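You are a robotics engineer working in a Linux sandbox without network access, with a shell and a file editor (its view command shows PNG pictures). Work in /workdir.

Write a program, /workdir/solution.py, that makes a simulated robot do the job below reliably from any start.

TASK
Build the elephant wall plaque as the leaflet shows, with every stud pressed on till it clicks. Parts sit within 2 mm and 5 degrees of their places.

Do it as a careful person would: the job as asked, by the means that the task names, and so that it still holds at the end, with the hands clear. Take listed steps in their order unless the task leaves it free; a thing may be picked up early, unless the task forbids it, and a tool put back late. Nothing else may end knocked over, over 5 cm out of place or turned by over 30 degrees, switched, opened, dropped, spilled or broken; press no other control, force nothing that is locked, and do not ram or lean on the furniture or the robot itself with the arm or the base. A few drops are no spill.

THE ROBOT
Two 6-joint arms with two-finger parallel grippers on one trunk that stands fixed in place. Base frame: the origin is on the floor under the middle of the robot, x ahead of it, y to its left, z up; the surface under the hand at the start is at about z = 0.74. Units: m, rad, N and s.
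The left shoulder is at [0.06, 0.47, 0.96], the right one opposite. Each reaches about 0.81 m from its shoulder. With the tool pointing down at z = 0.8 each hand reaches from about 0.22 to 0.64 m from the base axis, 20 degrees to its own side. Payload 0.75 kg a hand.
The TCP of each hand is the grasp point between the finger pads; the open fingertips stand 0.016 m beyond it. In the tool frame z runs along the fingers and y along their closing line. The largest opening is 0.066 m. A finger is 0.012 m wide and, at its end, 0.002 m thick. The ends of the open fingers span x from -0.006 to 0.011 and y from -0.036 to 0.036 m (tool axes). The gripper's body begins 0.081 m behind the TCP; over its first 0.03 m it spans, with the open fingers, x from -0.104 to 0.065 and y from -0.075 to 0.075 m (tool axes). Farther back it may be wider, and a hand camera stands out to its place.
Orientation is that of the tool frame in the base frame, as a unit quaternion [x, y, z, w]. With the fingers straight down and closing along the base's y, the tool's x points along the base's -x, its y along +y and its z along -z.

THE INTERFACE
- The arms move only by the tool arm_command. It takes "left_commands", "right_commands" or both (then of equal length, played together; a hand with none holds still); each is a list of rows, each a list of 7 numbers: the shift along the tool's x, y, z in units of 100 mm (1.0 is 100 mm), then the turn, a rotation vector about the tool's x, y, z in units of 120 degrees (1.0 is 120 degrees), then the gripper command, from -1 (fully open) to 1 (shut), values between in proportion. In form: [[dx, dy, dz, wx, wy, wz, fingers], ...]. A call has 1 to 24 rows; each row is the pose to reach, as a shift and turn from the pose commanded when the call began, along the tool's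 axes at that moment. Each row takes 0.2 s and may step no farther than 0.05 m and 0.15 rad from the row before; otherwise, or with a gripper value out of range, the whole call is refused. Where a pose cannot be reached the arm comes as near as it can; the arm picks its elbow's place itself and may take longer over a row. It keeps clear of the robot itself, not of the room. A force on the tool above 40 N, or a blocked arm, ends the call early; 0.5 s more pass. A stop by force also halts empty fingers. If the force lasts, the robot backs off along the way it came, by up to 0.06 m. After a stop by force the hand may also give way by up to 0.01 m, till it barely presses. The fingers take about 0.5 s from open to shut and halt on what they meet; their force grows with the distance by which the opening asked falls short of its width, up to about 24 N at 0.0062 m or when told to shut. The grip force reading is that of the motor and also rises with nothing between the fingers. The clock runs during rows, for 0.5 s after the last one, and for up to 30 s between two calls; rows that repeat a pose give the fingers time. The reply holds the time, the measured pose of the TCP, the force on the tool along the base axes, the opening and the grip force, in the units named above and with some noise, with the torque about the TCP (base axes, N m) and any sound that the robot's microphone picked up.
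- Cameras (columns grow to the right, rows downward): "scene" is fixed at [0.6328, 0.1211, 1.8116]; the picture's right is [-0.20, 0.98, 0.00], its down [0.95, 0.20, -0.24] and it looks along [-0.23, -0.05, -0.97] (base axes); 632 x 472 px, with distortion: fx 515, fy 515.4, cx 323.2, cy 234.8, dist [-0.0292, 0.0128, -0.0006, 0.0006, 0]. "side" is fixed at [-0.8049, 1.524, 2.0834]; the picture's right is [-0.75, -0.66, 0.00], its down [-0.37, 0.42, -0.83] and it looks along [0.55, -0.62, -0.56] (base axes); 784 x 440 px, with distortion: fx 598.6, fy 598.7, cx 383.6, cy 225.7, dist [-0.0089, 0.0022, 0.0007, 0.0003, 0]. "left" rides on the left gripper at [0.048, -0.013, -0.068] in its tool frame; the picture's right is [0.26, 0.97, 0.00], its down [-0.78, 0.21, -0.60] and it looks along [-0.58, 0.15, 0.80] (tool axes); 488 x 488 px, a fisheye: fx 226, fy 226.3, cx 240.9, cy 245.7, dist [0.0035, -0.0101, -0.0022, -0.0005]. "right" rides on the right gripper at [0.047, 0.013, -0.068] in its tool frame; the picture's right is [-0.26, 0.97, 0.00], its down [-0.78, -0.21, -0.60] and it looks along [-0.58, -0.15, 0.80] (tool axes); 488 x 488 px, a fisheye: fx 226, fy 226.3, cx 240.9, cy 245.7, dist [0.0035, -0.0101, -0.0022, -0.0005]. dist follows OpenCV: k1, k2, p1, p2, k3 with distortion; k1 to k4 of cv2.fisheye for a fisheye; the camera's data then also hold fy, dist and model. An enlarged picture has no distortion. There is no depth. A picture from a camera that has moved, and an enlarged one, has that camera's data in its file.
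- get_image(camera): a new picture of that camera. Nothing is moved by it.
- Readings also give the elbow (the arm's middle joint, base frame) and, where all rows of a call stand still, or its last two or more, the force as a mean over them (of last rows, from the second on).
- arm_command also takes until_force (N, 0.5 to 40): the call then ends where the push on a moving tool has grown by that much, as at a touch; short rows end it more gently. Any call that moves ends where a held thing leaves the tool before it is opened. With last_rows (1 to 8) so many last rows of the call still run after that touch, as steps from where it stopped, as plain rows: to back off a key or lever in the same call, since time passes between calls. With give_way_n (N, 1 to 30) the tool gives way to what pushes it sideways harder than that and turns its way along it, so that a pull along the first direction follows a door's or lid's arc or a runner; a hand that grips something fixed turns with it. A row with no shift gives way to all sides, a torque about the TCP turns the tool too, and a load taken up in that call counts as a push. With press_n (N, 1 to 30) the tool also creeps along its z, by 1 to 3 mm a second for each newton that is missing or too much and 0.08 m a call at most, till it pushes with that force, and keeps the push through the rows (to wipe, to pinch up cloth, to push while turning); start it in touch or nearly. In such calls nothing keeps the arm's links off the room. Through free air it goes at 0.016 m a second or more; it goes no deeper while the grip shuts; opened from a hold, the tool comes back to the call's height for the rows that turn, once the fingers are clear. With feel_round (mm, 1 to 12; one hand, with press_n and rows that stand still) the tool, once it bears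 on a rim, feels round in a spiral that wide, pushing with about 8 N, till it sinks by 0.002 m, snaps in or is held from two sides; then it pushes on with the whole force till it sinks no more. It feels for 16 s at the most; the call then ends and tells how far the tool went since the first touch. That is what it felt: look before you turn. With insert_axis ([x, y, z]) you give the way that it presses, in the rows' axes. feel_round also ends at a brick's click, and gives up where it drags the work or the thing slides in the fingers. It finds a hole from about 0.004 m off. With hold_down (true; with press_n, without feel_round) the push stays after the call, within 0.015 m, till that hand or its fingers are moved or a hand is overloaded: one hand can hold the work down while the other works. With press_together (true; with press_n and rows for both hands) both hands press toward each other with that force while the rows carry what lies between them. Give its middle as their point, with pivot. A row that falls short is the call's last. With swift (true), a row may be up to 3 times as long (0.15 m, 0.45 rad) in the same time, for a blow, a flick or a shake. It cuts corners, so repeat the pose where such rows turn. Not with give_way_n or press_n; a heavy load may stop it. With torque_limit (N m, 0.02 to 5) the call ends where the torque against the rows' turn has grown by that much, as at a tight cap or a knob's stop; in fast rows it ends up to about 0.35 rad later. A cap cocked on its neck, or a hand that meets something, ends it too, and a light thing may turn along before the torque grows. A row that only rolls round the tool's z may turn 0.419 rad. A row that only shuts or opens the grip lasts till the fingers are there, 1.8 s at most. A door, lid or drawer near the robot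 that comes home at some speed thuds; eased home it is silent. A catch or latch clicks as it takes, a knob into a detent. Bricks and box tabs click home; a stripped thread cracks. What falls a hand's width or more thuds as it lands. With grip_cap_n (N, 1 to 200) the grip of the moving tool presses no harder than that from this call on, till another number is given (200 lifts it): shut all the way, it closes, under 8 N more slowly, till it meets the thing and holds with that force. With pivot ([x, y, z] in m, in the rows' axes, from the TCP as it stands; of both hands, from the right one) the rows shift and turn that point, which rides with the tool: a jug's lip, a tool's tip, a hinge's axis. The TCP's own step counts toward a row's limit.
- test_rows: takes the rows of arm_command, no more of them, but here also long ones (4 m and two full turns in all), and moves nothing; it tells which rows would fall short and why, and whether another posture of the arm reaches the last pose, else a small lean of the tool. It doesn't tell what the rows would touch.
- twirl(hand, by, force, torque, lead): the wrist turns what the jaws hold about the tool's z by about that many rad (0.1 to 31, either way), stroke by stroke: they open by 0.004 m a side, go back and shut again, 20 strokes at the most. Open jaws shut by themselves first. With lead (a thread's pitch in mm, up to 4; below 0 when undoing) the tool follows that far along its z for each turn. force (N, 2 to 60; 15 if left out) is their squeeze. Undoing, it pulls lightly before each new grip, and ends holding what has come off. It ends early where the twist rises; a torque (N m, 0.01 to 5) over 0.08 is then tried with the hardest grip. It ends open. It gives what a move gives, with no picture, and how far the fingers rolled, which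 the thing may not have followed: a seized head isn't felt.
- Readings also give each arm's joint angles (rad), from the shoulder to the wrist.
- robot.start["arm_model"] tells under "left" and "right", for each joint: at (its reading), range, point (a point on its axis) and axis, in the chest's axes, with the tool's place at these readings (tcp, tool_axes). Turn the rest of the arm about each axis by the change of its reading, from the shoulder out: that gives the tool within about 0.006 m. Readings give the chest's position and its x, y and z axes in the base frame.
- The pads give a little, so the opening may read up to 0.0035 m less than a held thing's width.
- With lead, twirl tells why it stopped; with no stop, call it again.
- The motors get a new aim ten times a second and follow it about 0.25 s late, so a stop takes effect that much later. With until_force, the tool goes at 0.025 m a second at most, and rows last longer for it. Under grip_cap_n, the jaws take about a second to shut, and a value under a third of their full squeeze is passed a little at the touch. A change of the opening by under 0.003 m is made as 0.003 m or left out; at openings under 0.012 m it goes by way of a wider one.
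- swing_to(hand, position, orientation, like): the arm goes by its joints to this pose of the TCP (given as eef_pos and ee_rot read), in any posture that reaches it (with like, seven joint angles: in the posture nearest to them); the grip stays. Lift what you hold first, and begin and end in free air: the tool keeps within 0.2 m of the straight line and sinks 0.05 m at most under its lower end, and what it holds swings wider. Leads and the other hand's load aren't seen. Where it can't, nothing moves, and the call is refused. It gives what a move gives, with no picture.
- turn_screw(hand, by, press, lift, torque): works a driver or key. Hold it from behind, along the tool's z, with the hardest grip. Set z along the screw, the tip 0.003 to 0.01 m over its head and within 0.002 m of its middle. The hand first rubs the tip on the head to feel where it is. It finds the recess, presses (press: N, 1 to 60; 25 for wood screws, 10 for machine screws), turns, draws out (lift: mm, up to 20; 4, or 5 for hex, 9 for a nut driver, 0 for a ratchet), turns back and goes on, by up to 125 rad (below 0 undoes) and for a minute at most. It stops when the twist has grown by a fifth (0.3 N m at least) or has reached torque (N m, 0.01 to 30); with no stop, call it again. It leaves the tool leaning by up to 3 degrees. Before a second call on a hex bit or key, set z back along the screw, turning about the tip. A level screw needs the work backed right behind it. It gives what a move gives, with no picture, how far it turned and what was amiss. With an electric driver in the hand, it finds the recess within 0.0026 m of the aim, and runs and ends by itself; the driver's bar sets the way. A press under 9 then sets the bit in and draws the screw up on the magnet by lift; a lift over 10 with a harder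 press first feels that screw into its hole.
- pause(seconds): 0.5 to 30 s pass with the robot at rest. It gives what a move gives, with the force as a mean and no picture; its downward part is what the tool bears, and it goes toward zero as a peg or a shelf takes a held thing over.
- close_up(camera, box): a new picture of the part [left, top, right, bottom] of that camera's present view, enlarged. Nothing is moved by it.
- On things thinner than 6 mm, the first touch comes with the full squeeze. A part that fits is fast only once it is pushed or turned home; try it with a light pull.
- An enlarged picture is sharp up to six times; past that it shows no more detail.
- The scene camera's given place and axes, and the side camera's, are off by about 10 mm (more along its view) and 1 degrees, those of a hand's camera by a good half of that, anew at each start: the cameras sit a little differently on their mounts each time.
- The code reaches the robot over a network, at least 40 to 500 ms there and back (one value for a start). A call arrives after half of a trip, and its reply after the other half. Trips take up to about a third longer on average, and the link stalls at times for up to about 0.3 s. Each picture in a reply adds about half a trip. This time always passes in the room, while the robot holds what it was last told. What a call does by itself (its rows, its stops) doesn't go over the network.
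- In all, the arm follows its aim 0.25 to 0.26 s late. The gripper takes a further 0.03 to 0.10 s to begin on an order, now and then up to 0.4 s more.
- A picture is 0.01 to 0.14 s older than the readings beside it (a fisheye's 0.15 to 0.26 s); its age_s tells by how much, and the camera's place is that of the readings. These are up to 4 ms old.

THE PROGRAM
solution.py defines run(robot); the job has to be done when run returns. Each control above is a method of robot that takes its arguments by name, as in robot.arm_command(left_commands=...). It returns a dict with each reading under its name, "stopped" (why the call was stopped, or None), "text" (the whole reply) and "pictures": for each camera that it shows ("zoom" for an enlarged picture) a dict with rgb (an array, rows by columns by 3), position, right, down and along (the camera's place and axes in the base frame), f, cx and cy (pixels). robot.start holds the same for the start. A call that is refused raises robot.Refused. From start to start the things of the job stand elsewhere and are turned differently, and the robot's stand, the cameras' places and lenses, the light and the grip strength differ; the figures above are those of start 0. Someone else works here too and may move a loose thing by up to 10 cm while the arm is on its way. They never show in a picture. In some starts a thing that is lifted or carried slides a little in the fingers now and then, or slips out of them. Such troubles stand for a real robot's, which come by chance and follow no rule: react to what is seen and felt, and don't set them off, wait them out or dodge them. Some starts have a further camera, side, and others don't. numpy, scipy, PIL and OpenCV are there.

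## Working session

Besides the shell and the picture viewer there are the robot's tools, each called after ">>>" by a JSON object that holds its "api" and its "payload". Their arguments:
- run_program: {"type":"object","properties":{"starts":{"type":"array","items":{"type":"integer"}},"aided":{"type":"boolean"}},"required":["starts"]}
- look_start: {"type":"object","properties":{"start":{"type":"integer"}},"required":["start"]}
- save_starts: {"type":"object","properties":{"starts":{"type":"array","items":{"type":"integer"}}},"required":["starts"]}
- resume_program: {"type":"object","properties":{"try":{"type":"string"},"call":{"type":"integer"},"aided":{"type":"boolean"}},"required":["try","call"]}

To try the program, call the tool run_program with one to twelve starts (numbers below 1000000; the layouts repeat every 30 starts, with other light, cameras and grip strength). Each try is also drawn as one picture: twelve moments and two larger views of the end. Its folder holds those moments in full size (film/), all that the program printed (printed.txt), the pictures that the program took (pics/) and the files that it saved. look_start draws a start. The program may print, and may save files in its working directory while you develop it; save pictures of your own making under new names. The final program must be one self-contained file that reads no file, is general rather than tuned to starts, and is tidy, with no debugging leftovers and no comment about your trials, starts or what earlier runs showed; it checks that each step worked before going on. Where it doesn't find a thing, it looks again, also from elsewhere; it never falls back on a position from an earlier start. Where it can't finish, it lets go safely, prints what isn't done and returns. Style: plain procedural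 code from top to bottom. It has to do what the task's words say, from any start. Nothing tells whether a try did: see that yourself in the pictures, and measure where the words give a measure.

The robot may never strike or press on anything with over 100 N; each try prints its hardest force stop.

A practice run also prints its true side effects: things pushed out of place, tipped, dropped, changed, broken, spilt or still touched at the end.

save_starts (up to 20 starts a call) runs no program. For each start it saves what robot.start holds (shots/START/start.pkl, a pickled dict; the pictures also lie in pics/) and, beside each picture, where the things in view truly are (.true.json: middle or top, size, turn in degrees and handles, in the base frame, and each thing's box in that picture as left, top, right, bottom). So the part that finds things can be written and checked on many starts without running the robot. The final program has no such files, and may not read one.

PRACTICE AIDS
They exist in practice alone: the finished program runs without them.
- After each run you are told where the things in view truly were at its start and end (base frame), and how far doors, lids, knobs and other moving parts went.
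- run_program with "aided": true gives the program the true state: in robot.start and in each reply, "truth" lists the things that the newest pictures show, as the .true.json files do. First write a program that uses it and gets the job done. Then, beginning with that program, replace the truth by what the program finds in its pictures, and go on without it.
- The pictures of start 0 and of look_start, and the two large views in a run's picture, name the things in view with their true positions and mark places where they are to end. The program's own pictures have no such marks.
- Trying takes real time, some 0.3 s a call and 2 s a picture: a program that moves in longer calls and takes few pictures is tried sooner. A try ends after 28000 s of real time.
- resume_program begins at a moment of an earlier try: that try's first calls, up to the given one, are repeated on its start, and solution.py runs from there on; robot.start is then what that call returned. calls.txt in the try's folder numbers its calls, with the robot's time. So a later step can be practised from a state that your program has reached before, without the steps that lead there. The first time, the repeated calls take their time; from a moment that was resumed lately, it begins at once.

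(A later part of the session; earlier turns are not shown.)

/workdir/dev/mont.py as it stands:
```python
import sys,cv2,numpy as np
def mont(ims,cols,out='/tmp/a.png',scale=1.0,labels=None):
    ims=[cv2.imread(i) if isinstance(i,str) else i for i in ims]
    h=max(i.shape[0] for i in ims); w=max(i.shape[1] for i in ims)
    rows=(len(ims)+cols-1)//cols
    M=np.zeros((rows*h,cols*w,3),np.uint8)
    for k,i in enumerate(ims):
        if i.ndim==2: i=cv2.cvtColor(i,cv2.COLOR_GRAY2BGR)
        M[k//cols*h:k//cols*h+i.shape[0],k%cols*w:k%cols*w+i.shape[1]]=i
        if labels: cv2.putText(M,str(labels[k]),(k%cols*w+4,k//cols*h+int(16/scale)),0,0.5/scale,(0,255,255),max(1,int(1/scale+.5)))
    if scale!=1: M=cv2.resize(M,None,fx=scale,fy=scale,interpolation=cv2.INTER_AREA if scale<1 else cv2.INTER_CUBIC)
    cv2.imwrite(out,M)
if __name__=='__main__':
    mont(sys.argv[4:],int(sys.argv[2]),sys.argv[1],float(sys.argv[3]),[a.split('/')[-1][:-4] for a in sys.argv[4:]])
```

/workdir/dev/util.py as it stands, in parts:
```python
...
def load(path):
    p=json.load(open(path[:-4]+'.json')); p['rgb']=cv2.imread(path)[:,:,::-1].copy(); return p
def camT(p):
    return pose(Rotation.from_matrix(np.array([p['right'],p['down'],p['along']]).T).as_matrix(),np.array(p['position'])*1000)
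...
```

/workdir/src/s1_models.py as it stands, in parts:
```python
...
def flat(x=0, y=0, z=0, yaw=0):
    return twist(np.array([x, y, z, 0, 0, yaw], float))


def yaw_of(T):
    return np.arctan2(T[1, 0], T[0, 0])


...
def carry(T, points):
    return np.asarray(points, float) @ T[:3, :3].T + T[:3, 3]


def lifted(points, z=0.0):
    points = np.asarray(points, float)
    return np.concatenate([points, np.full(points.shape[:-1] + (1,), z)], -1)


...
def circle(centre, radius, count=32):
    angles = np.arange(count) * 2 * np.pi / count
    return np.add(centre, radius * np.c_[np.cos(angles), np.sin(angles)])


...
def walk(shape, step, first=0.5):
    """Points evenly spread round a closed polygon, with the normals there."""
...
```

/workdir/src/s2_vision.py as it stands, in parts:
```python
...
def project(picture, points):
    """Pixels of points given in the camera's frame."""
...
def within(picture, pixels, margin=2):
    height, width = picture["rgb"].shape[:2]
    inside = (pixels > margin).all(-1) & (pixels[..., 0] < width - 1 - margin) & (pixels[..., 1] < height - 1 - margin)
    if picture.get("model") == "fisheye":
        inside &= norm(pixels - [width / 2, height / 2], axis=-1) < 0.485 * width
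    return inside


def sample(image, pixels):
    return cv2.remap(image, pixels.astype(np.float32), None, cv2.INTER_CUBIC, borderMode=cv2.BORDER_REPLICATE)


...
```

```bash
cd /workdir && cat src/s2_vision.py src/s3_kin.py dev/util.py
```

```text
# ---------------------------------------------------------------- measuring in pictures

BLURS = 0.1 * 2 ** (np.arange(14) / 2)      # the blurs (mm) at which a model's profiles are kept
STEPS = 0.05 + 0.5 * BLURS                  # the spacing of a profile's samples at each blur
HALF = 6                                    # a profile has this many samples to each side
WINDOW = np.hanning(2 * HALF + 5)[2:-2] / np.hanning(2 * HALF + 5)[2:-2].sum()


def project(picture, points):
    """Pixels of points given in the camera's frame."""
    x, y, z = np.moveaxis(points, -1, 0)
    k = picture.get("dist")
    if picture.get("model") == "fisheye":
        r = np.hypot(x, y) + 1e-9
        t = np.arctan2(r, z)
        scale = t * (1 + k[0] * t ** 2 + k[1] * t ** 4 + k[2] * t ** 6 + k[3] * t ** 8) / r
        scale = np.where(t < 1.3, scale, 1e3)
    else:
        scale = 1 / np.maximum(z, 1e-3)
        if k is not None:
            r2 = np.minimum((x * x + y * y) * scale ** 2, 1.5)
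            scale = scale * (1 + k[0] * r2 + k[1] * r2 ** 2)
    pixels = np.stack([x * scale * picture["f"] + picture["cx"],
                       y * scale * picture.get("fy", picture["f"]) + picture["cy"]], -1)
    return np.clip(pixels, -9999, 9999)


def within(picture, pixels, margin=2):
    height, width = picture["rgb"].shape[:2]
    inside = (pixels > margin).all(-1) & (pixels[..., 0] < width - 1 - margin) & (pixels[..., 1] < height - 1 - margin)
    if picture.get("model") == "fisheye":
        inside &= norm(pixels - [width / 2, height / 2], axis=-1) < 0.485 * width
    return inside


def sample(image, pixels):
    return cv2.remap(image, pixels.astype(np.float32), None, cv2.INTER_CUBIC, borderMode=cv2.BORDER_REPLICATE)


def blurred(picture, blur):
    if blur not in picture:
        picture[blur] = cv2.GaussianBlur(picture["rgb"].astype(np.float32), (0, 0), blur)
    return picture[blur]


def prepare(model):
    """Paints a model and keeps, for sites along all its marks, the colour profile across the mark."""
    grain, low = model["grain"], model["line"].min(0) - 30
    width, height = np.ceil((np.ptp(model["line"], axis=0) + 60) / grain).astype(int)
    canvas = np.full((height, width, 3), model.get("around", model["colour"]), np.uint8)
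    dots, lengthwise = model.get("dots", (np.zeros((0, 2)), np.zeros((0, 2))))
    for colour, shape, stroke in ([(model["colour"], model["line"], 0)] + model["marks"]
                                  + [(YELLOW, circle(dot, 1.0), 0) for dot in dots]):
        corners = [np.round((shape - low) / grain * 16).astype(np.int32)]
        if stroke:
            cv2.polylines(canvas, corners, True, colour, round(stroke / grain) - 1, cv2.LINE_8, 4)
        else:
            cv2.fillPoly(canvas, corners, colour, cv2.LINE_8, 4)
    sites, normals = [], []
    for colour, shape, stroke in model["marks"]:
        points, across = walk(shape, model["step"])
        for side in ((-0.5, 0.5) if stroke > 1 else (0,)):
            sites.append(points + side * stroke * across)
            normals.append(across)
    sites, first = np.unique(np.vstack(sites), axis=0, return_index=True)
    normals = np.vstack([np.vstack(normals)[first], lengthwise, lengthwise])
    repeating = np.arange(len(normals)) >= len(sites)
    sites = np.vstack([sites, dots - lengthwise, dots + lengthwise])
    profiles, channels = [], []
    for blur, step in zip(BLURS, STEPS):
        while blur > 3 * grain:
            canvas, grain = cv2.pyrDown(canvas), 2 * grain
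        offsets = np.arange(-HALF, HALF + 1) * step
        image = cv2.GaussianBlur(canvas, (0, 0), 0.95 * blur / grain)
        cuts = sample(image, (sites[:, None] + offsets[:, None] * normals[:, None] - low) / grain).astype(float)
        cuts -= np.einsum("nlc,l->nc", cuts, WINDOW)[:, None]
        channels.append(np.einsum("nlc,l->nc", cuts ** 2, WINDOW).argmax(1))
        profiles.append(cuts[np.arange(len(sites)), :, channels[-1]])
    model.update(sites=lifted(sites), normals=lifted(normals), repeating=repeating,
                 profiles=np.array(profiles), channels=np.array(channels))


def match(model, picture, T, blur, reach):
    """Slides each site's profile along its normal.  T is the model's pose in the camera's frame."""
    sites, normals = model["sites"], model["normals"]
    pixels = project(picture, carry(T, sites))
    across = project(picture, carry(T, sites + 0.1 * normals)) - pixels
    along = project(picture, carry(T, sites + 0.1 * np.cross(normals, (0, 0, 1)))) - pixels
    size = 0.1 * norm(along, axis=1) / (np.abs(across[:, 0] * along[:, 1] - across[:, 1] * along[:, 0]) + 1e-9)
    level = np.round(2 * np.log2(np.maximum(size, 1e-3) * np.hypot(blur, 1.0) / BLURS[0])).astype(int)
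    aliased = model["repeating"] & ((reach > 4) | (level > 6))
    use = np.flatnonzero(within(picture, pixels, 5) & (level < len(BLURS)) & ~aliased)
    level = np.maximum(level[use], 0)
    template = model["profiles"][level, use]
    contrast = np.sqrt(template ** 2 @ WINDOW)
    keep = contrast > 4
    use, level, template, contrast = use[keep], level[keep], template[keep], contrast[keep]
    if len(use) < 8:
        return None
    sites, normals, step = sites[use], normals[use], STEPS[level]
    offsets = np.arange(-HALF - reach, HALF + reach + 1) * step[:, None]
    pixels = project(picture, carry(T, sites[:, None] + offsets[..., None] * normals[:, None]))
    cuts = sample(blurred(picture, blur), pixels)[np.arange(len(use)), :, model["channels"][level, use]]
    cuts = np.lib.stride_tricks.sliding_window_view(cuts, 2 * HALF + 1, axis=1)
    spread = np.maximum(cuts ** 2 @ WINDOW - (cuts @ WINDOW) ** 2, 0) + (0.12 * contrast[:, None]) ** 2 + 1
    scores = np.einsum("nkl,nl->nk", cuts, template * WINDOW) / np.sqrt(spread) / contrast[:, None]
    scores *= within(picture, pixels[:, HALF:-HALF], 4)
    return {"use": use, "scores": scores, "step": step, "size": size[use], "slopes": slopes(T, sites, normals)}


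def slopes(T, sites, normals):
    """How far each site seems to move along its normal for a small twist of the model."""
    rays = sites - inv(T)[:3, 3]
    pull = normals.copy()
    pull[:, 2] = -(normals * rays).sum(1) / rays[:, 2]
    return np.c_[pull, np.cross(sites, pull)]


def peaks(found, nearness):
    """The offset (mm) and the score of each site's best match, near ones preferred."""
    scores = found["scores"]
    reach = scores.shape[1] // 2
    left, middle, right = scores[:, :-2], scores[:, 1:-1], scores[:, 2:]
    merit = np.where((middle >= left) & (middle >= right), middle, -1) - nearness * np.abs(np.arange(1 - reach, reach))
    rows, best = np.arange(len(scores)), merit.argmax(1)
    a, b, c = left[rows, best], middle[rows, best], right[rows, best]
    offset = best + 1 - reach + np.clip(0.5 * (a - c) / np.minimum(a - 2 * b + c, -1e-6), -0.5, 0.5)
    return offset * found["step"], np.where(merit[rows, best] > -1, b, 0)


def refine(model, pictures, T, stages, prior=None, matcher=match):
    """Fits a model's pose to pictures taken from one place.  A stage is (blur, reach).

    prior is (pose, the spread of each part of a twist from it).  The result has the pose T, the number
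    and share of the sites that agree with it, and its covariance."""
    fit = {"T": T, "count": 0, "share": 0.0, "cov": np.eye(6) * 1e4}
    for blur, reach in stages:
        found = [f for f in (matcher(model, picture, T, blur, reach) for picture in pictures) if f]
        if not found:
            return fit
        offset, score = np.hstack([peaks(f, 0.15 / reach) for f in found])
        unit = np.concatenate([np.maximum(f["size"] * np.hypot(blur, 1), 0.12) for f in found])
        rows, offset = np.vstack([f["slopes"] for f in found]) / unit[:, None], offset / unit
        trust = np.clip((score - 0.55) / 0.35, 0, 1)
        stiff = 1 / np.square(prior[1] if prior else (50, 50, 50, 0.3, 0.3, 0.3))
        home = untwist(inv(T) @ prior[0]) if prior else np.zeros(6)
        change = np.zeros(6)
        for scale in np.geomspace(0.4 * reach, 0.35, 8):
            weight = trust / (1 + ((offset - rows @ change) / scale) ** 2 / 2) ** 2
            normal = rows.T @ (rows * weight[:, None]) + np.diag(stiff)
            change = np.linalg.solve(normal, rows.T @ (weight * offset) + stiff * home)
        T = T @ twist(change)
        good = (np.abs(offset - rows @ change) < 0.8) & (score > 0.7)
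        fit = {"T": T, "count": int(good.sum()), "share": good.mean(), "cov": inv(normal),
               "good": np.concatenate([f["use"] for f in found])[good], "miss": (offset - rows @ change)[good] * unit[good]}
    return fit


# ---------------------------------------------------------------- the arms' geometry

JOINTS = [0, 1, 3, 4, 5, 6]     # the third of the seven readings is no joint
ARMS = {}


def describe_arm(start, hand):
    model = start["arm_model"][hand]
    chest = pose(np.array(start["chest axes"]).T, 1000 * np.array(start["chest position"]))
    axes = np.array(model["axis"])[JOINTS] @ chest[:3, :3].T
    tool = pose(Rotation.from_matrix(np.array(model["tool_axes"]).T).as_matrix(), 1000 * np.array(model["tcp"]))
    return {"hand": hand, "at": np.array(model["at"])[JOINTS], "range": np.array(model["range"])[JOINTS],
            "points": carry(chest, 1000 * np.array(model["point"])[JOINTS]),
            "axes": axes / norm(axes, axis=1)[:, None], "tool": chest @ tool}


def forward(arm, q):
    """The tool's pose at joint angles q, and the 6 x 6 Jacobian of its shift and turn."""
    T, points, axes = np.eye(4), np.zeros((6, 3)), np.zeros((6, 3))
    for k in range(6):
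        points[k], axes[k] = carry(T, arm["points"][k]), T[:3, :3] @ arm["axes"][k]
        turn = cv2.Rodrigues(arm["axes"][k] * (q[k] - arm["at"][k]))[0]
        T = T @ pose(turn, arm["points"][k] - turn @ arm["points"][k])
    T = T @ arm["tool"]
    return T, np.vstack([np.cross(axes, T[:3, 3] - points).T, axes.T])


def gap(T, goal):
    """The shift and the turn, both along the base's axes, that lead from T to goal."""
    return np.r_[goal[:3, 3] - T[:3, 3], Rotation.from_matrix(goal[:3, :3] @ T[:3, :3].T).as_rotvec()]


def solve(arm, goal, q):
    """The joint angles near q that bring the tool to a pose near the one it has at q."""
    for _ in range(20):
        T, jacobian = forward(arm, q)
        step = np.linalg.solve(jacobian.T @ jacobian + 1e-5 * np.eye(6), jacobian.T @ gap(T, goal))
        q = q + step / max(1, np.abs(step).max() / 0.3)
        if np.abs(step).max() < 1e-6:
            break
    return q


def read_tool(reply, hand):
    return pose(Rotation.from_quat(reply[hand + "_ee_rot"]).as_matrix(), 1000 * np.array(reply[hand + "_eef_pos"]))

import json,pickle,sys,os,time,glob
import numpy as np
np.set_printoptions(precision=3, suppress=True, linewidth=170)
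for f in sorted(glob.glob('/workdir/src/s*.py')): exec(compile(open(f).read(),f,'exec'))
from mont import mont
def load(path):
    p=json.load(open(path[:-4]+'.json')); p['rgb']=cv2.imread(path)[:,:,::-1].copy(); return p
def camT(p):
    return pose(Rotation.from_matrix(np.array([p['right'],p['down'],p['along']]).T).as_matrix(),np.array(p['position'])*1000)
def deg6(T):
    v=untwist(T); v[3:]=np.degrees(v[3:]); return v
def overlay(p,items,scale=2):
    im=cv2.resize(p['rgb'][:,:,::-1],None,fx=scale,fy=scale,interpolation=cv2.INTER_CUBIC)
    for model,fit in items:
        uv=(project(p,carry(fit['T'],model['sites']))+.5)*scale-.5; g=np.zeros(len(uv),bool); g[fit.get('good',[])]=True
        for q,ok in zip(uv,g): cv2.circle(im,tuple(np.round(q*16).astype(int)),16,(0,255,0) if ok else (255,0,0),-1,cv2.LINE_AA,4)
    return im
def plot(series,h=150,w=1200):
    ims=[]
    for S in series:
        im=np.full((h,w,3),255,np.uint8); lo=min(s.min() for s in S); hi=max(s.max() for s in S)
        for s,c in zip(S,((255,0,0),(0,0,255),(0,150,0))):
            pts=np.c_[np.linspace(60,w-10,len(s)),(h-8)-(s-lo)/(hi-lo+1e-9)*(h-16)].astype(np.int32); cv2.polylines(im,[pts],False,c,1,cv2.LINE_AA)
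            for q in pts: cv2.circle(im,tuple(q),2,c,-1)
        cv2.putText(im,'%.2f'%hi,(0,12),0,.45,0); cv2.putText(im,'%.2f'%lo,(0,h-4),0,.45,0); cv2.line(im,(0,h-1),(w,h-1),0); ims.append(im)
    return ims
def last(k=1): return sorted(glob.glob('/workdir/runs/*'))[-k]
```

```bash
cd /workdir && cat dev/explib.py dev/e1.py dev/e2.py dev/e3.py dev/t8.py dev/mont.py; ls runs/003_start0/pics | head -120 | tr '\n' ' '
```

```text
import numpy as np, pickle, cv2, time
from scipy.spatial.transform import Rotation as Rot
np.set_printoptions(precision=4, suppress=True, linewidth=160)
S={}
LOG=[]
def call(name, **k):
    r=getattr(S['robot'],name)(**k)
    if 'left_eef_pos' in r: S['r']=r
    LOG.append((name,k,{a:b for a,b in r.items() if a!='pictures'},{c:{a:b for a,b in p.items() if a!='rgb'} for c,p in r.get('pictures',{}).items()}))
    return r
def pose(h):
    r=S['r']; return np.array(r[h+'_eef_pos']), Rot.from_quat(r[h+'_ee_rot']).as_matrix()
def down(yaw=0,tilt=0):
    return Rot.from_euler('z',yaw,degrees=True).as_matrix()@np.diag([-1.,1,-1])@Rot.from_euler('y',tilt,degrees=True).as_matrix()
def shift(h,dp,dR=np.eye(3),n=None,hold=0,**k):
    p,R=pose(h)
    d=R.T@np.array(dp); w=R.T@Rot.from_matrix(dR).as_rotvec()
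    n=n or int(max(1,np.ceil(np.linalg.norm(d)/0.03),np.ceil(np.linalg.norm(w)/0.12)))
    g=S.get('g'+h,-1)
    rows=[list(d*10*i/n)+list(w*i/n/np.radians(120))+[g] for i in range(1,n+1)]
    rows+= [rows[-1]]*hold
    return call('arm_command',**{h+'_commands':[[float(x) for x in r] for r in rows]},**k)
def goto(h,p,R,it=1,**k):
    for i in range(it):
        p0,R0=pose(h); r=shift(h,np.array(p)-p0,R@R0.T,**k)
    return r
def begin(robot):
    S['robot']=robot; S['r']=robot.start
def end():
    pickle.dump(LOG,open('log.pkl','wb'))
def run(robot):
    begin(robot)
    goto('left',[0.3,0.75,1.05],down(0)); goto('right',[0.3,-0.6,1.05],down(0))
    call('get_image',camera='scene')
    for box in ([255,190,425,330],[258,195,345,265],[335,200,422,270],[255,250,345,320],[330,255,420,325],[465,180,570,250],[465,230,575,295],[465,280,530,330],[480,345,550,400],[145,150,250,220],[135,200,250,275]):
        call('close_up',camera='scene',box=box)
    for p,yaw in (([0.40,0.108,0.92],0),([0.42,0.108,0.85],0),([0.43,0.15,0.82],0),([0.44,0.12,0.86],-60),([0.42,0.10,0.86],-130),([0.42,0.12,0.86],60)):
        goto('left',p,down(yaw),it=2,hold=2)
        print(pose('left')[0]-p, S['r']['left_joint angles'])
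        call('get_image',camera='left')
        call('close_up',camera='left',box=[130,110,370,350])
        call('close_up',camera='left',box=[200,180,290,270])
    goto('left',[0.42,0.12,0.84],down(0),it=2)
    for ax in range(3):
        for sg in (1,-1,1):
            out=[]
            for i in range(10):
                p0,R0=pose('left'); d=np.zeros(3); d[ax]=sg*0.001
                shift('left',d); p1,R1=pose('left')
                out.append(np.r_[(p1-p0)*1000,S['r']['left_ft_force']])
            print(ax,sg); print(np.round(np.array(out).T,1))
    end()
def run(robot):
    begin(robot)
    goto('right',[0.3,-0.5,1.05],down(0))
    for p,yaw,tilt in (([0.40,0.108,0.92],0,0),([0.42,0.108,0.95],0,20),([0.44,0.12,0.90],-45,10),([0.44,0.12,0.9],-90,0),([0.42,0.10,0.92],-135,10),([0.42,0.10,0.88],-170,0),([0.42,0.10,0.9],-90,-15),([0.42,0.12,0.86],0,0),([0.42,0.10,0.90],45,0),([0.42,0.10,0.92],90,10),([0.42,0.15,0.83],90,0),([0.40,0.05,0.83],30,0),([0.46,0.18,0.83],0,0)):
        goto('left',p,down(yaw,tilt),it=2,hold=2)
        call('get_image',camera='left')
        for box in ([30,30,250,250],[238,30,458,250],[120,170,370,420]):
            call('close_up',camera='left',box=box)
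    goto('left',[0.42,0.12,0.84],down(0),it=2)
    for ax in range(3):
        for sg in (1,-1,1):
            out=[]
            for i in range(8):
                p0,R0=pose('left'); d=np.zeros(3); d[ax]=sg*0.001
                shift('left',d); p1,R1=pose('left'); call('get_image',camera='left')
                out.append(np.r_[(p1-p0)*1000,S['r']['left_ft_force']])
            print(ax,sg); print(np.round(np.array(out).T,1))
    end()
import pickle
def run(robot):
    a=describe_arm(robot.start,'left'); rng=np.random.default_rng(0); out={}
    S={}
    def state(r):
        q=np.array(r['left_joint angles'])[JOINTS]; T=read_tool(r,'left'); _,J=forward(a,q)
        Wt=np.diag([1/.1]*3+[1/.0008]*3); A=np.vstack([Wt@J,np.eye(6)/.0007]); b=np.r_[Wt@gap(forward(a,q)[0],T),np.zeros(6)]
        S['q']=q+np.linalg.lstsq(A,b,rcond=None)[0]; S['T']=T; S['F']=np.r_[r['left_ft_force'],r['left_ft_torque']]; S['t']=r['clock']
    def rows(qs):
        R=[]
        for q in qs:
            v=untwist(inv(S['cmd'])@forward(a,q)[0]); R.append([float(x) for x in np.r_[v[:3]/100,v[3:]/np.radians(120),-1]])
        S['cmd']=forward(a,qs[-1])[0]; state(robot.arm_command(left_commands=R))
    for name,p in (('mid',[.42,.12,.82]),('far',[.45,.05,.82]),('near',[.3,.45,.82])):
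        r=robot.swing_to(hand='left',position=p,orientation=[0,1,0,0]); state(r); S['cmd']=pose(np.diag([-1.,1,-1]),np.array(p)*1000)
        q0=solve(a,S['cmd'],S['q']); log=[]
        for d in list(range(0,30,2))+list(range(30,-30,-2))+list(range(-30,1,2)):
            qc=q0+d*.001*np.array([1,1,1.5,1,1,1]); rows([qc]); log.append(np.r_[qc,S['q'],S['F'],S['t']])
        for k in range(4): state(robot.pause(seconds=5)); log.append(np.r_[qc,S['q'],S['F'],S['t']])
        out[name]=np.array(log)
        band=np.array([6,13,-8,4,4,7])*.001
        for amp,n in ((1.5,8),(2.5,8),(1.5,20),(2.5,20)):
            res=[]
            for k in range(8):
                qt=q0+rng.normal(0,.004,6)
                rows([qt+band*amp*(1-i/n)*(-1)**i for i in range(n)]+[qt]); res.append(np.r_[(S['q']-qt)*1000,gap(S['T'],S['cmd'])[:3]])
            res=np.array(res); print(name,amp,n,res.mean(0).round(1),res.std(0).round(2))
    pickle.dump(out,open('out.pkl','wb'))
exec(open('t6.py').read().split('fe=lambda')[0])
r=go([],lambda p:'model' not in p); T2=[T@twist(r.x[6*j:]) for j,T in enumerate(Ts)]
exec(open('t3.py').read().split('F=[load')[0]); P='../runs/004_start0/pics/'
F=[];TZ=[]
for j,n in enumerate(range(5,90,7)):
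    p=load(P+f'{n:03d}_left.png'); zs=[load(P+f'{n+k:03d}_zoom.png') for k in (1,2,3)]
    f=refine(m,[p],inv(camT(p))@W,[(4,8),(3,8),(2,8),(1.4,8),(1,8),(.6,6),(.6,4)])
    g=refine(m,zs,f['T'],[(1,8),(.6,6),(.6,4),(.6,4)]); F.append(p); TZ.append(g['T'])
    print(n,'%.2f %.2f %.2f %.2f'%(f['share'],np.std(f['miss']),g['share'],np.std(g['miss'])),deg6(inv(g['T'])@f['T']),deg6(inv(g['T'])@T2[j]),deg6(inv(W)@camT(p)@g['T']))
O=[obs(p,T) for p,T in zip(F,TZ)]
for free in ([],[1,2],[0,1,2],[0,1,2,3,4,5]):
    def res(x):
        v=np.zeros(6); v[free]=x[:len(free)]
        return np.concatenate([((project(mod(p,v),carry(T,S))-b)*n).sum(1) for p,T,(S,b,n) in zip(F,TZ,O)])
    r=least_squares(res,np.zeros(len(free)+1),loss='cauchy',f_scale=.3); print(np.median(np.abs(r.fun)),np.round(r.x,4).tolist())
pickle.dump(TZ,open('TZ.pkl','wb'))
import sys,cv2,numpy as np
def mont(ims,cols,out='/tmp/a.png',scale=1.0,labels=None):
    ims=[cv2.imread(i) if isinstance(i,str) else i for i in ims]
    h=max(i.shape[0] for i in ims); w=max(i.shape[1] for i in ims)
    rows=(len(ims)+cols-1)//cols
    M=np.zeros((rows*h,cols*w,3),np.uint8)
    for k,i in enumerate(ims):
        if i.ndim==2: i=cv2.cvtColor(i,cv2.COLOR_GRAY2BGR)
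        M[k//cols*h:k//cols*h+i.shape[0],k%cols*w:k%cols*w+i.shape[1]]=i
        if labels: cv2.putText(M,str(labels[k]),(k%cols*w+4,k//cols*h+int(16/scale)),0,0.5/scale,(0,255,255),max(1,int(1/scale+.5)))
    if scale!=1: M=cv2.resize(M,None,fx=scale,fy=scale,interpolation=cv2.INTER_AREA if scale<1 else cv2.INTER_CUBIC)
    cv2.imwrite(out,M)
if __name__=='__main__':
    mont(sys.argv[4:],int(sys.argv[2]),sys.argv[1],float(sys.argv[3]),[a.split('/')[-1][:-4] for a in sys.argv[4:]])
000_left.json 000_left.png 000_right.json 000_right.png 000_scene.json 000_scene.png 000_side.json 000_side.png 004_scene.json 004_scene.png 005_zoom.json 005_zoom.png 006_zoom.json 006_zoom.png 007_zoom.json 007_zoom.png 008_zoom.json 008_zoom.png 009_zoom.json 009_zoom.png 010_zoom.json 010_zoom.png 011_zoom.json 011_zoom.png 012_zoom.json 012_zoom.png 014_zoom.json 014_zoom.png 015_zoom.json 015_zoom.png 016_zoom.json 016_zoom.png 020_left.json 020_left.png 021_zoom.json 021_zoom.png 022_zoom.json 022_zoom.png 026_left.json 026_left.png 027_zoom.json 027_zoom.png 028_zoom.json 028_zoom.png 032_left.json 032_left.png 033_zoom.json 033_zoom.png 034_zoom.json 034_zoom.png 038_left.json 038_left.png 039_zoom.json 039_zoom.png 040_zoom.json 040_zoom.png 044_left.json 044_left.png 045_zoom.json 045_zoom.png 046_zoom.json 046_zoom.png 
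```

View /workdir/start0/pics/000_scene.png

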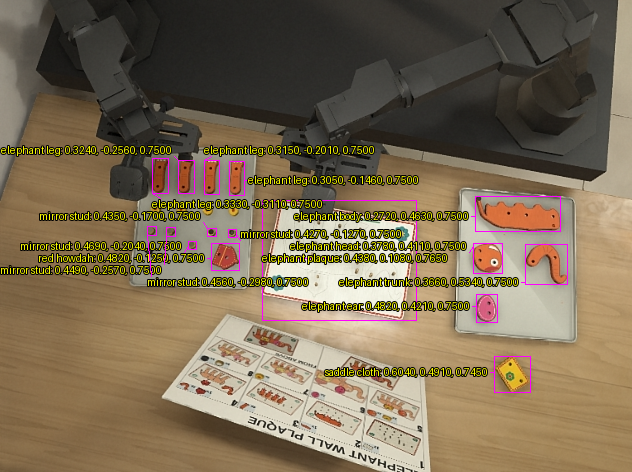

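View /workdir/start0/pics/000_left.png

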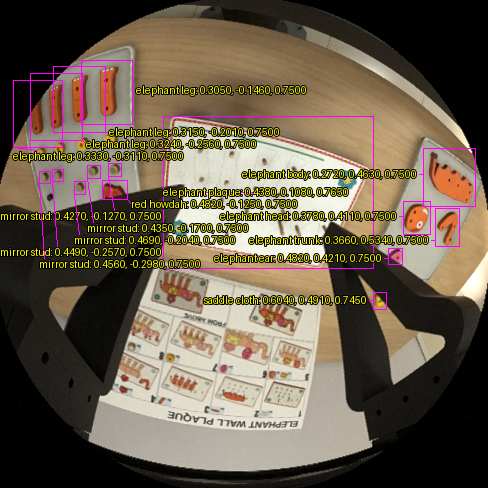

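```bash
cd /workdir/dev && P=../runs/003_start0/pics; python mont.py /tmp/a.png 3 1 $P/026_left.png $P/027_zoom.png $P/028_zoom.png $P/032_left.png $P/033_zoom.png $P/034_zoom.png; python mont.py /tmp/b.png 2 1 $P/015_zoom.png $P/016_zoom.png $P/005_zoom.png $P/014_zoom.png; ls ../runs/002_start13/pics | tr '\n' ' '
```

```text
000_left.json 000_left.png 000_right.json 000_right.png 000_scene.json 000_scene.png 000_side.json 000_side.png 001_zoom.json 001_zoom.png 002_zoom.json 002_zoom.png 003_zoom.json 003_zoom.png 004_zoom.json 004_zoom.png 005_zoom.json 005_zoom.png 006_zoom.json 006_zoom.png 007_zoom.json 007_zoom.png 008_zoom.json 008_zoom.png 
```

View /tmp/a.png

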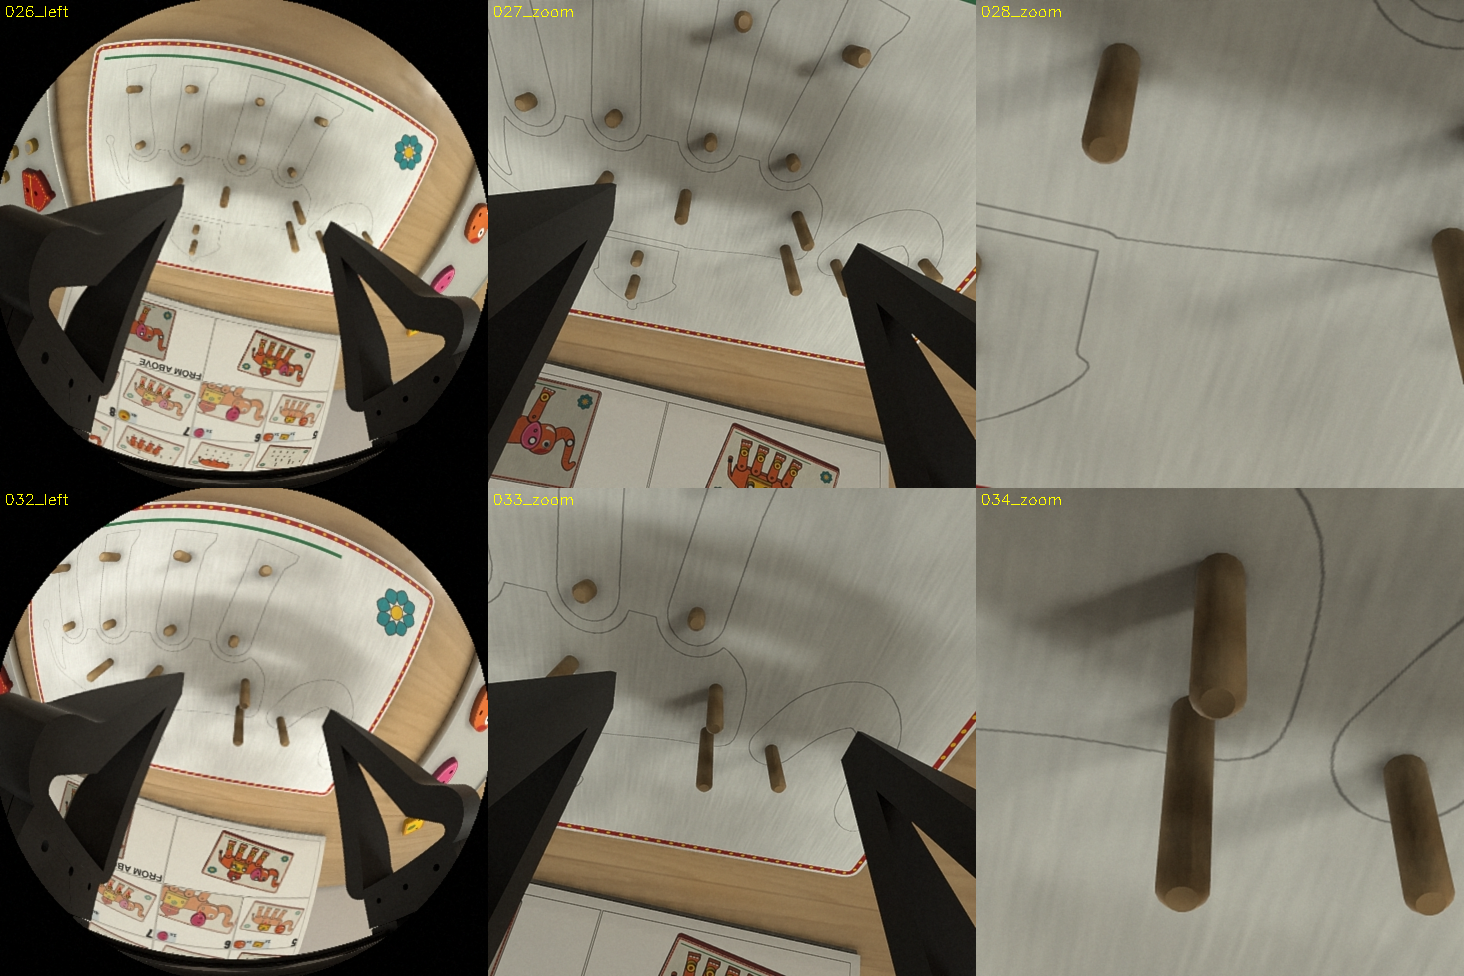

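View /tmp/b.png

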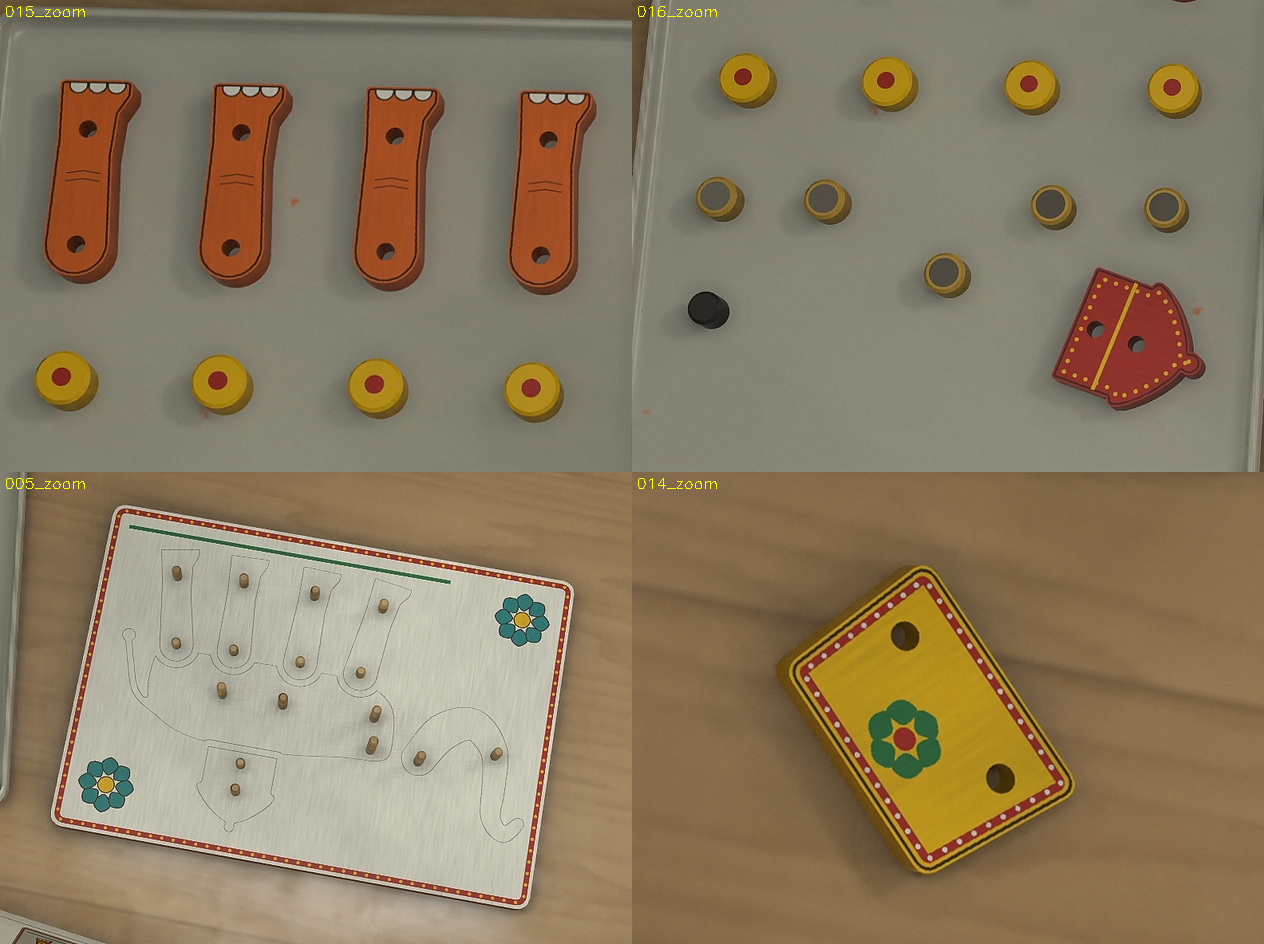

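```bash
cd /workdir/dev && cat > p1.py <<'EOF'
from util import *
TZ=pickle.load(open('TZ.pkl','rb')); P='../runs/004_start0/pics/'
views=[]
for j,n in enumerate(range(5,90,7)):
    for k in (1,2,3):
        p=load(P+f'{n+k:03d}_zoom.png'); im=cv2.GaussianBlur(p['rgb'].astype(np.float32),(0,0),.6)
        views.append((p,im,TZ[j]))
pins={'trunk':(-114.4,13.4,18),'eye':(-68.4,25.2,27),'neckU':(-38,24,38),'neckL':(-37,4,30),'clothA':(20,6,28),'clothB':(58,6,28),'howU':(39,63.6,18),'howL':(39,46.6,10),
 'u1':(-24.1,-22.2,10),'u2':(14,-22.2,10),'u3':(56,-22.2,10),'u4':(92,-20.2,10),'l1':(-30.7,-65.8,18),'l2':(12.4,-66.2,18),'l3':(57.6,-66.2,18),'l4':(99.4,-63.6,18)}
def hull(v,cam):
    x,y,h,r,c=v
    cs=[];rs=[]
    for rr,z in ((r,0),(r,h-c),(r-c,h)):
        s=cam[2]/(cam[2]-z); cs.append(cam[:2]+(np.array([x,y])-cam[:2])*s); rs.append(rr*s)
    return np.array(cs),np.array(rs)
def outline(v,cam):
    cs,rs=hull(v,cam); pts=np.vstack([circle(c,r,48) for c,r in zip(cs,rs)]); H=pts[cv2.convexHull(pts.astype(np.float32),returnPoints=False)[:,0]]
    return walk(H,1.0)
out={}
for name,(x,y,h) in pins.items():
    v=np.array([x,y,h,3,1.])
    for reach in (4,3,2,1,.8,.8):
        obs=[]
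        for p,im,T in views:
            cam=inv(T)[:3,3]; pts,n=outline(v,cam); o=np.arange(-reach-.6,reach+.61,.1)
            uv=project(p,carry(T,lifted(pts[:,None]+o[:,None]*n[:,None]))); ok=within(p,uv,3).all(1)
            if ok.sum()<8: continue
            c=sample(im,uv[ok]); b=c[...,2]; g=np.gradient(b,axis=1)[:,6:-6]; k=g.argmax(1); kk=np.clip(k,1,g.shape[1]-2); i=np.arange(len(k))
            a_,b_,c_=g[i,kk-1],g[i,kk],g[i,kk+1]; off=o[6:-6][kk]+.1*np.clip(.5*(a_-c_)/np.minimum(a_-2*b_+c_,-1e-6),-1,1)
            inner=c[i,np.maximum(kk-1,0)]; outer=c[i,np.minimum(kk+12,len(o)-1)]
            good=(k==kk)&(inner[:,0]-inner[:,2]>15)&(outer[:,2]>80)&(np.abs(outer[:,0]-outer[:,2])<30)
            if good.sum()>5: obs.append((cam,(pts[ok]+off[:,None]*n[ok])[good],n[ok][good]))
        def res(v):
            R=[]
            for cam,q,n in obs:
                cs,rs=hull(v,cam); R.append(((n@cs.T+rs).max(1)-(q*n).sum(1)))
            return np.r_[np.concatenate(R),(v[4]-1)*30]
        r=least_squares(res,v,loss='cauchy',f_scale=.15*max(1,reach)); v=r.x
    print(name.ljust(7),v,len(obs),'%.2f'%np.median(np.abs(r.fun))); out[name]=v
pickle.dump(out,open('pins.pkl','wb'))
EOF
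python p1.py
```

```text
trunk   [-114.033   14.009   16.706    2.917    1.   ] 17 0.13
eye     [-68.019  25.991  26.852   2.91    1.   ] 21 0.14
neckU   [-38.043  23.978  37.041   2.911   1.   ] 23 0.15
neckL   [-37.025   3.949  29.412   2.893   1.   ] 20 0.13
clothA  [19.962  5.947 26.71   2.931  1.   ] 24 0.14
clothB  [57.99   5.952 26.748  2.945  1.   ] 23 0.13
howU    [38.995 63.965 16.615  2.927  1.   ] 21 0.13
howL    [39.034 47.016  9.153  2.92   1.   ] 22 0.13
u1      [-24.074 -22.044   8.903   2.958   1.   ] 21 0.13
u2      [ 13.997 -22.047   9.179   2.953   1.   ] 26 0.12
u3      [ 56.016 -22.057   8.924   2.974   1.   ] 20 0.11
u4      [ 92.063 -20.061   8.962   2.965   1.   ] 18 0.12
l1      [-30.956 -65.553  16.608   2.929   1.   ] 20 0.12
l2      [ 12.425 -66.068  16.437   2.953   1.   ] 21 0.11
l3      [ 57.531 -66.071  16.537   2.965   1.   ] 16 0.10
l4      [ 99.597 -63.398  16.714   2.934   1.   ] 20 0.12
```

```bash
cd /workdir/dev && cat > r1.py <<'EOF'
from util import *
pl={'body':(36,7),'leg1':(-27,-44),'leg4':(96,-42),'trunk':(-100,5),'how':(39,60),'head':(-52,16),'s_trunk':(-114.4,13.4),'s_how':(39,63.6),'s_l1':(-30.7,-65.8),'s_l4':(99.4,-63.6)}
print(' '*22,' '.join(k.rjust(8) for k in pl))
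for s in range(20):
    th={}
    for f in glob.glob(f'../shots/{s}/pics/*.true.json'):
        d=json.load(open(f)); d=d if isinstance(d,list) else d.get('things',d)
        for t in d: th[(t['name'],tuple(np.round(t.get('middle',t.get('top')),3)))]=t
    if s==0: print(list(th.values())[0])
    q=[t for (n,_),t in th.items() if 'plaque' in n][0]; T=flat(*(np.array(q['middle'][:2])*1000),0,np.radians([v for k,v in q.items() if 'turn' in k or 'yaw' in k][0]))
    L=np.array([60,470]);R=np.array([60,-470])
    row=[]
    for k,p in pl.items():
        w=carry(T,lifted(p))[:2]; row.append('%4d/%3d'%(norm(w-L),norm(w-R)))
    far=lambda names,S:max([norm(np.array(p[:2])*1000-S) for (n,p) in th if any(a in n for a in names)]+[0])
    print('%2d (%3d,%3d) %4d   '%(s,T[0,3],T[1,3],np.degrees(yaw_of(T))),' '.join(row),'| L %d R %d'%(far(('ear','cloth','head','trunk','body'),L),far(('leg','stud','howdah'),R)))
EOF
python r1.py
```

```text
                           body     leg1     leg4    trunk      how     head  s_trunk    s_how     s_l1     s_l4Traceback (most recent call last):
  File "/workdir/dev/r1.py", line 8, in <module>
    for t in d: th[(t['name'],tuple(np.round(t.get('middle',t.get('top')),3)))]=t
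                                    ~~~~~~~~^^^^^^^^^^^^^^^^^^^^^^^^^^^^^^^^
    return _wrapfunc(a, 'round', decimals=decimals, out=out)
    return _wrapit(obj, method, *args, **kwds)
    result = getattr(arr, method)(*args, **kwds)
TypeError: unsupported operand type(s) for *: 'NoneType' and 'float'
```

```bash
cd /workdir/dev && ls ../shots/0/pics; head -c 700 ../shots/0/pics/*scene.true.json
```

```text
000_left.json
000_left.png
000_left.true.json
000_right.json
000_right.png
000_right.true.json
000_scene.json
000_scene.png
000_scene.true.json
000_side.json
000_side.png
000_side.true.json
{"time_s": 0.0, "things": [{"name": "elephant plaque", "centre": [0.438, 0.108, 0.765], "size": [0.296, 0.208, 0.05], "yaw": -89.0, "tilt": 0, "foot_top_z": [0.74, 0.79], "box": [262, 200, 416, 320]}, {"name": "elephant body", "centre": [0.272, 0.463, 0.75], "size": [0.179, 0.065, 0.01], "yaw": -84.0, "tilt": 0, "foot_top_z": [0.745, 0.755], "box": [475, 196, 560, 231]}, {"name": "elephant trunk", "centre": [0.366, 0.534, 0.75], "size": [0.083, 0.082, 0.01], "yaw": -84.0, "tilt": 0, "foot_top_z": [0.745, 0.755], "box": [525, 244, 567, 284]}, {"name": "red howdah", "centre": [0.482, -0.125, 0.75], "size": [0.051, 0.052, 0.01], "yaw": -9.0, "tilt": 0, "foot_top_z": [0.745, 0.755], "box": [211,
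```

```bash
cd /workdir/dev && cat >> util.py <<'EOF'
def truth(s):
    th={}
    for f in glob.glob(f'/workdir/shots/{s}/pics/*.true.json'):
        for t in json.load(open(f))['things']: th[(t['name'],tuple(t['centre']))]=t
    return list(th.values())
EOF
cat > r1.py <<'EOF'
from util import *
pl={'body':(36,7),'leg1':(-27,-44),'leg4':(96,-42),'trunk':(-100,5),'how':(39,60),'head':(-52,16),'s_trunk':(-114.4,13.4),'s_how':(39,63.6),'s_l1':(-30.7,-65.8),'s_l4':(99.4,-63.6)}
print(' '*19,' '.join(k.rjust(8) for k in pl))
for s in range(20):
    th=truth(s)
    q=[t for t in th if 'plaque' in t['name']][0]; T=flat(*(np.array(q['centre'][:2])*1000),0,np.radians(q['yaw']))
    L=np.array([60,470]);R=np.array([60,-470])
    row=[]
    for k,p in pl.items():
        w=carry(T,lifted(p))[:2]; row.append('%4d/%3d'%(norm(w-L),norm(w-R)))
    far=lambda names,S:max([norm(np.array(t['centre'][:2])*1000-S) for t in th if any(a in t['name'] for a in names)]+[0])
    print('%2d (%3d,%3d) %4d  '%(s,T[0,3],T[1,3],np.degrees(yaw_of(T))),' '.join(row),'| L %d R %d'%(far(('ear','cloth','head','trunk','body'),L),far(('leg','stud','howdah'),R)))
EOF
python r1.py
```

```text
                        body     leg1     leg4    trunk      how     head  s_trunk    s_how     s_l1     s_l4
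 0 (438,108)  -89    554/665  473/690  569/587  462/777  593/695  500/742  461/794  596/698  455/682  560/572 | L 544 R 545
 1 (391,117)  102    449/696  530/684  432/774  569/598  420/667  521/624  579/582  419/665  545/697  444/790 | L 637 R 597
 2 (352, 57)  -85    540/577  460/602  573/499  425/690  570/607  470/654  419/706  572/610  448/595  569/484 | L 568 R 512
 3 (397, 86)  -95    541/621  460/656  555/545  451/743  581/645  488/703  450/759  584/647  442/652  546/533 | L 602 R 514
 4 (473,103)  -85    583/684  502/699  601/606  488/787  622/719  527/756  486/804  624/722  485/690  592/589 | L 621 R 574
 5 (470,121)  -73    572/703  492/703  603/628  460/788  604/745  504/764  455/804  606/748  478/689  597/609 | L 686 R 654
 6 (371,124) -105    491/637  413/688  493/567  423/769  536/649  453/724  426/785  539/650  393/689  480/561 | L 454 R 561
 7 (476,110)  175    525/689  548/765  448/708  636/765  558/642  601/728  653/767  560/639  541/786  432/727 | L 659 R 599
 8 (426,100)  -86    552/653  471/674  573/575  453/762  589/685  493/728  450/779  591/688  455/666  565/559 | L 590 R 534
 9 (360,166) -177    409/680  415/754  334/702  502/751  451/631  474/715  518/753  454/628  403/775  315/721 | L 525 R 534
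10 (442,  6)  -98    630/583  550/613  642/506  542/700  671/611  579/663  541/717  674/613  532/607  632/492 | L 611 R 526
11 (352, 55)  -81    542/577  464/597  580/499  422/684  570/611  469/651  415/701  571/613  453/588  577/483 | L 569 R 504
12 (386, 53)  -13    554/634  537/566  631/614  451/598  527/685  478/617  435/604  526/689  550/544  646/597 | L 590 R 518
13 (461,124)  -78    562/697  481/705  587/621  457/792  597/736  499/764  453/809  599/738  466/693  580/602 | L 576 R 605
14 (390,177)   81    416/758  492/715  437/830  498/630  369/748  458/671  502/613  366/747  513/721  456/841 | L 529 R 546
15 (409, 81)   92    490/678  571/657  483/755  601/570  455/653  554/600  608/553  453/651  588/669  497/770 | L 603 R 524
16 (501, 37)   -6    642/698  626/620  719/700  539/624  615/743  567/657  523/625  613/746  638/600  735/687 | L 655 R 613
17 (473, 67)  -77    611/660  531/662  641/585  499/748  642/702  543/723  493/764  645/705  517/649  635/566 | L 523 R 619
18 (469, 57)   92    550/690  630/677  545/767  656/591  512/661  611/617  663/575  510/659  648/690  561/784 | L 677 R 609
19 (366,116)  -99    497/629  416/674  507/556  414/757  539/646  449/715  415/774  541/648  398/673  497/547 | L 482 R 507
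```

```bash
cd /workdir/dev && cat > r2.py <<'EOF'
from util import *
ims=[]
for s in range(20):
    p=load(f'../shots/{s}/pics/000_scene.png'); C=inv(camT(p))
    X,Y=np.meshgrid(np.arange(100,800,2.5),np.arange(650,-500,-2.5),indexing='ij'); X=X[::-1]
    im=sample(p['rgb'],project(p,carry(C,np.stack([X,Y,X*0+745],-1))))[:,:,::-1].copy()
    for sy,c in ((470,(255,0,0)),(-470,(0,0,255))):
        for r in (585,660): cv2.circle(im,(int((650-sy)/2.5),int((800-60)/2.5)),int(r/2.5),c,1,cv2.LINE_AA)
    ims.append(im)
mont(ims,4,'/tmp/a.png',1,range(20))
EOF
python r2.py
```

```text
(no output)
```

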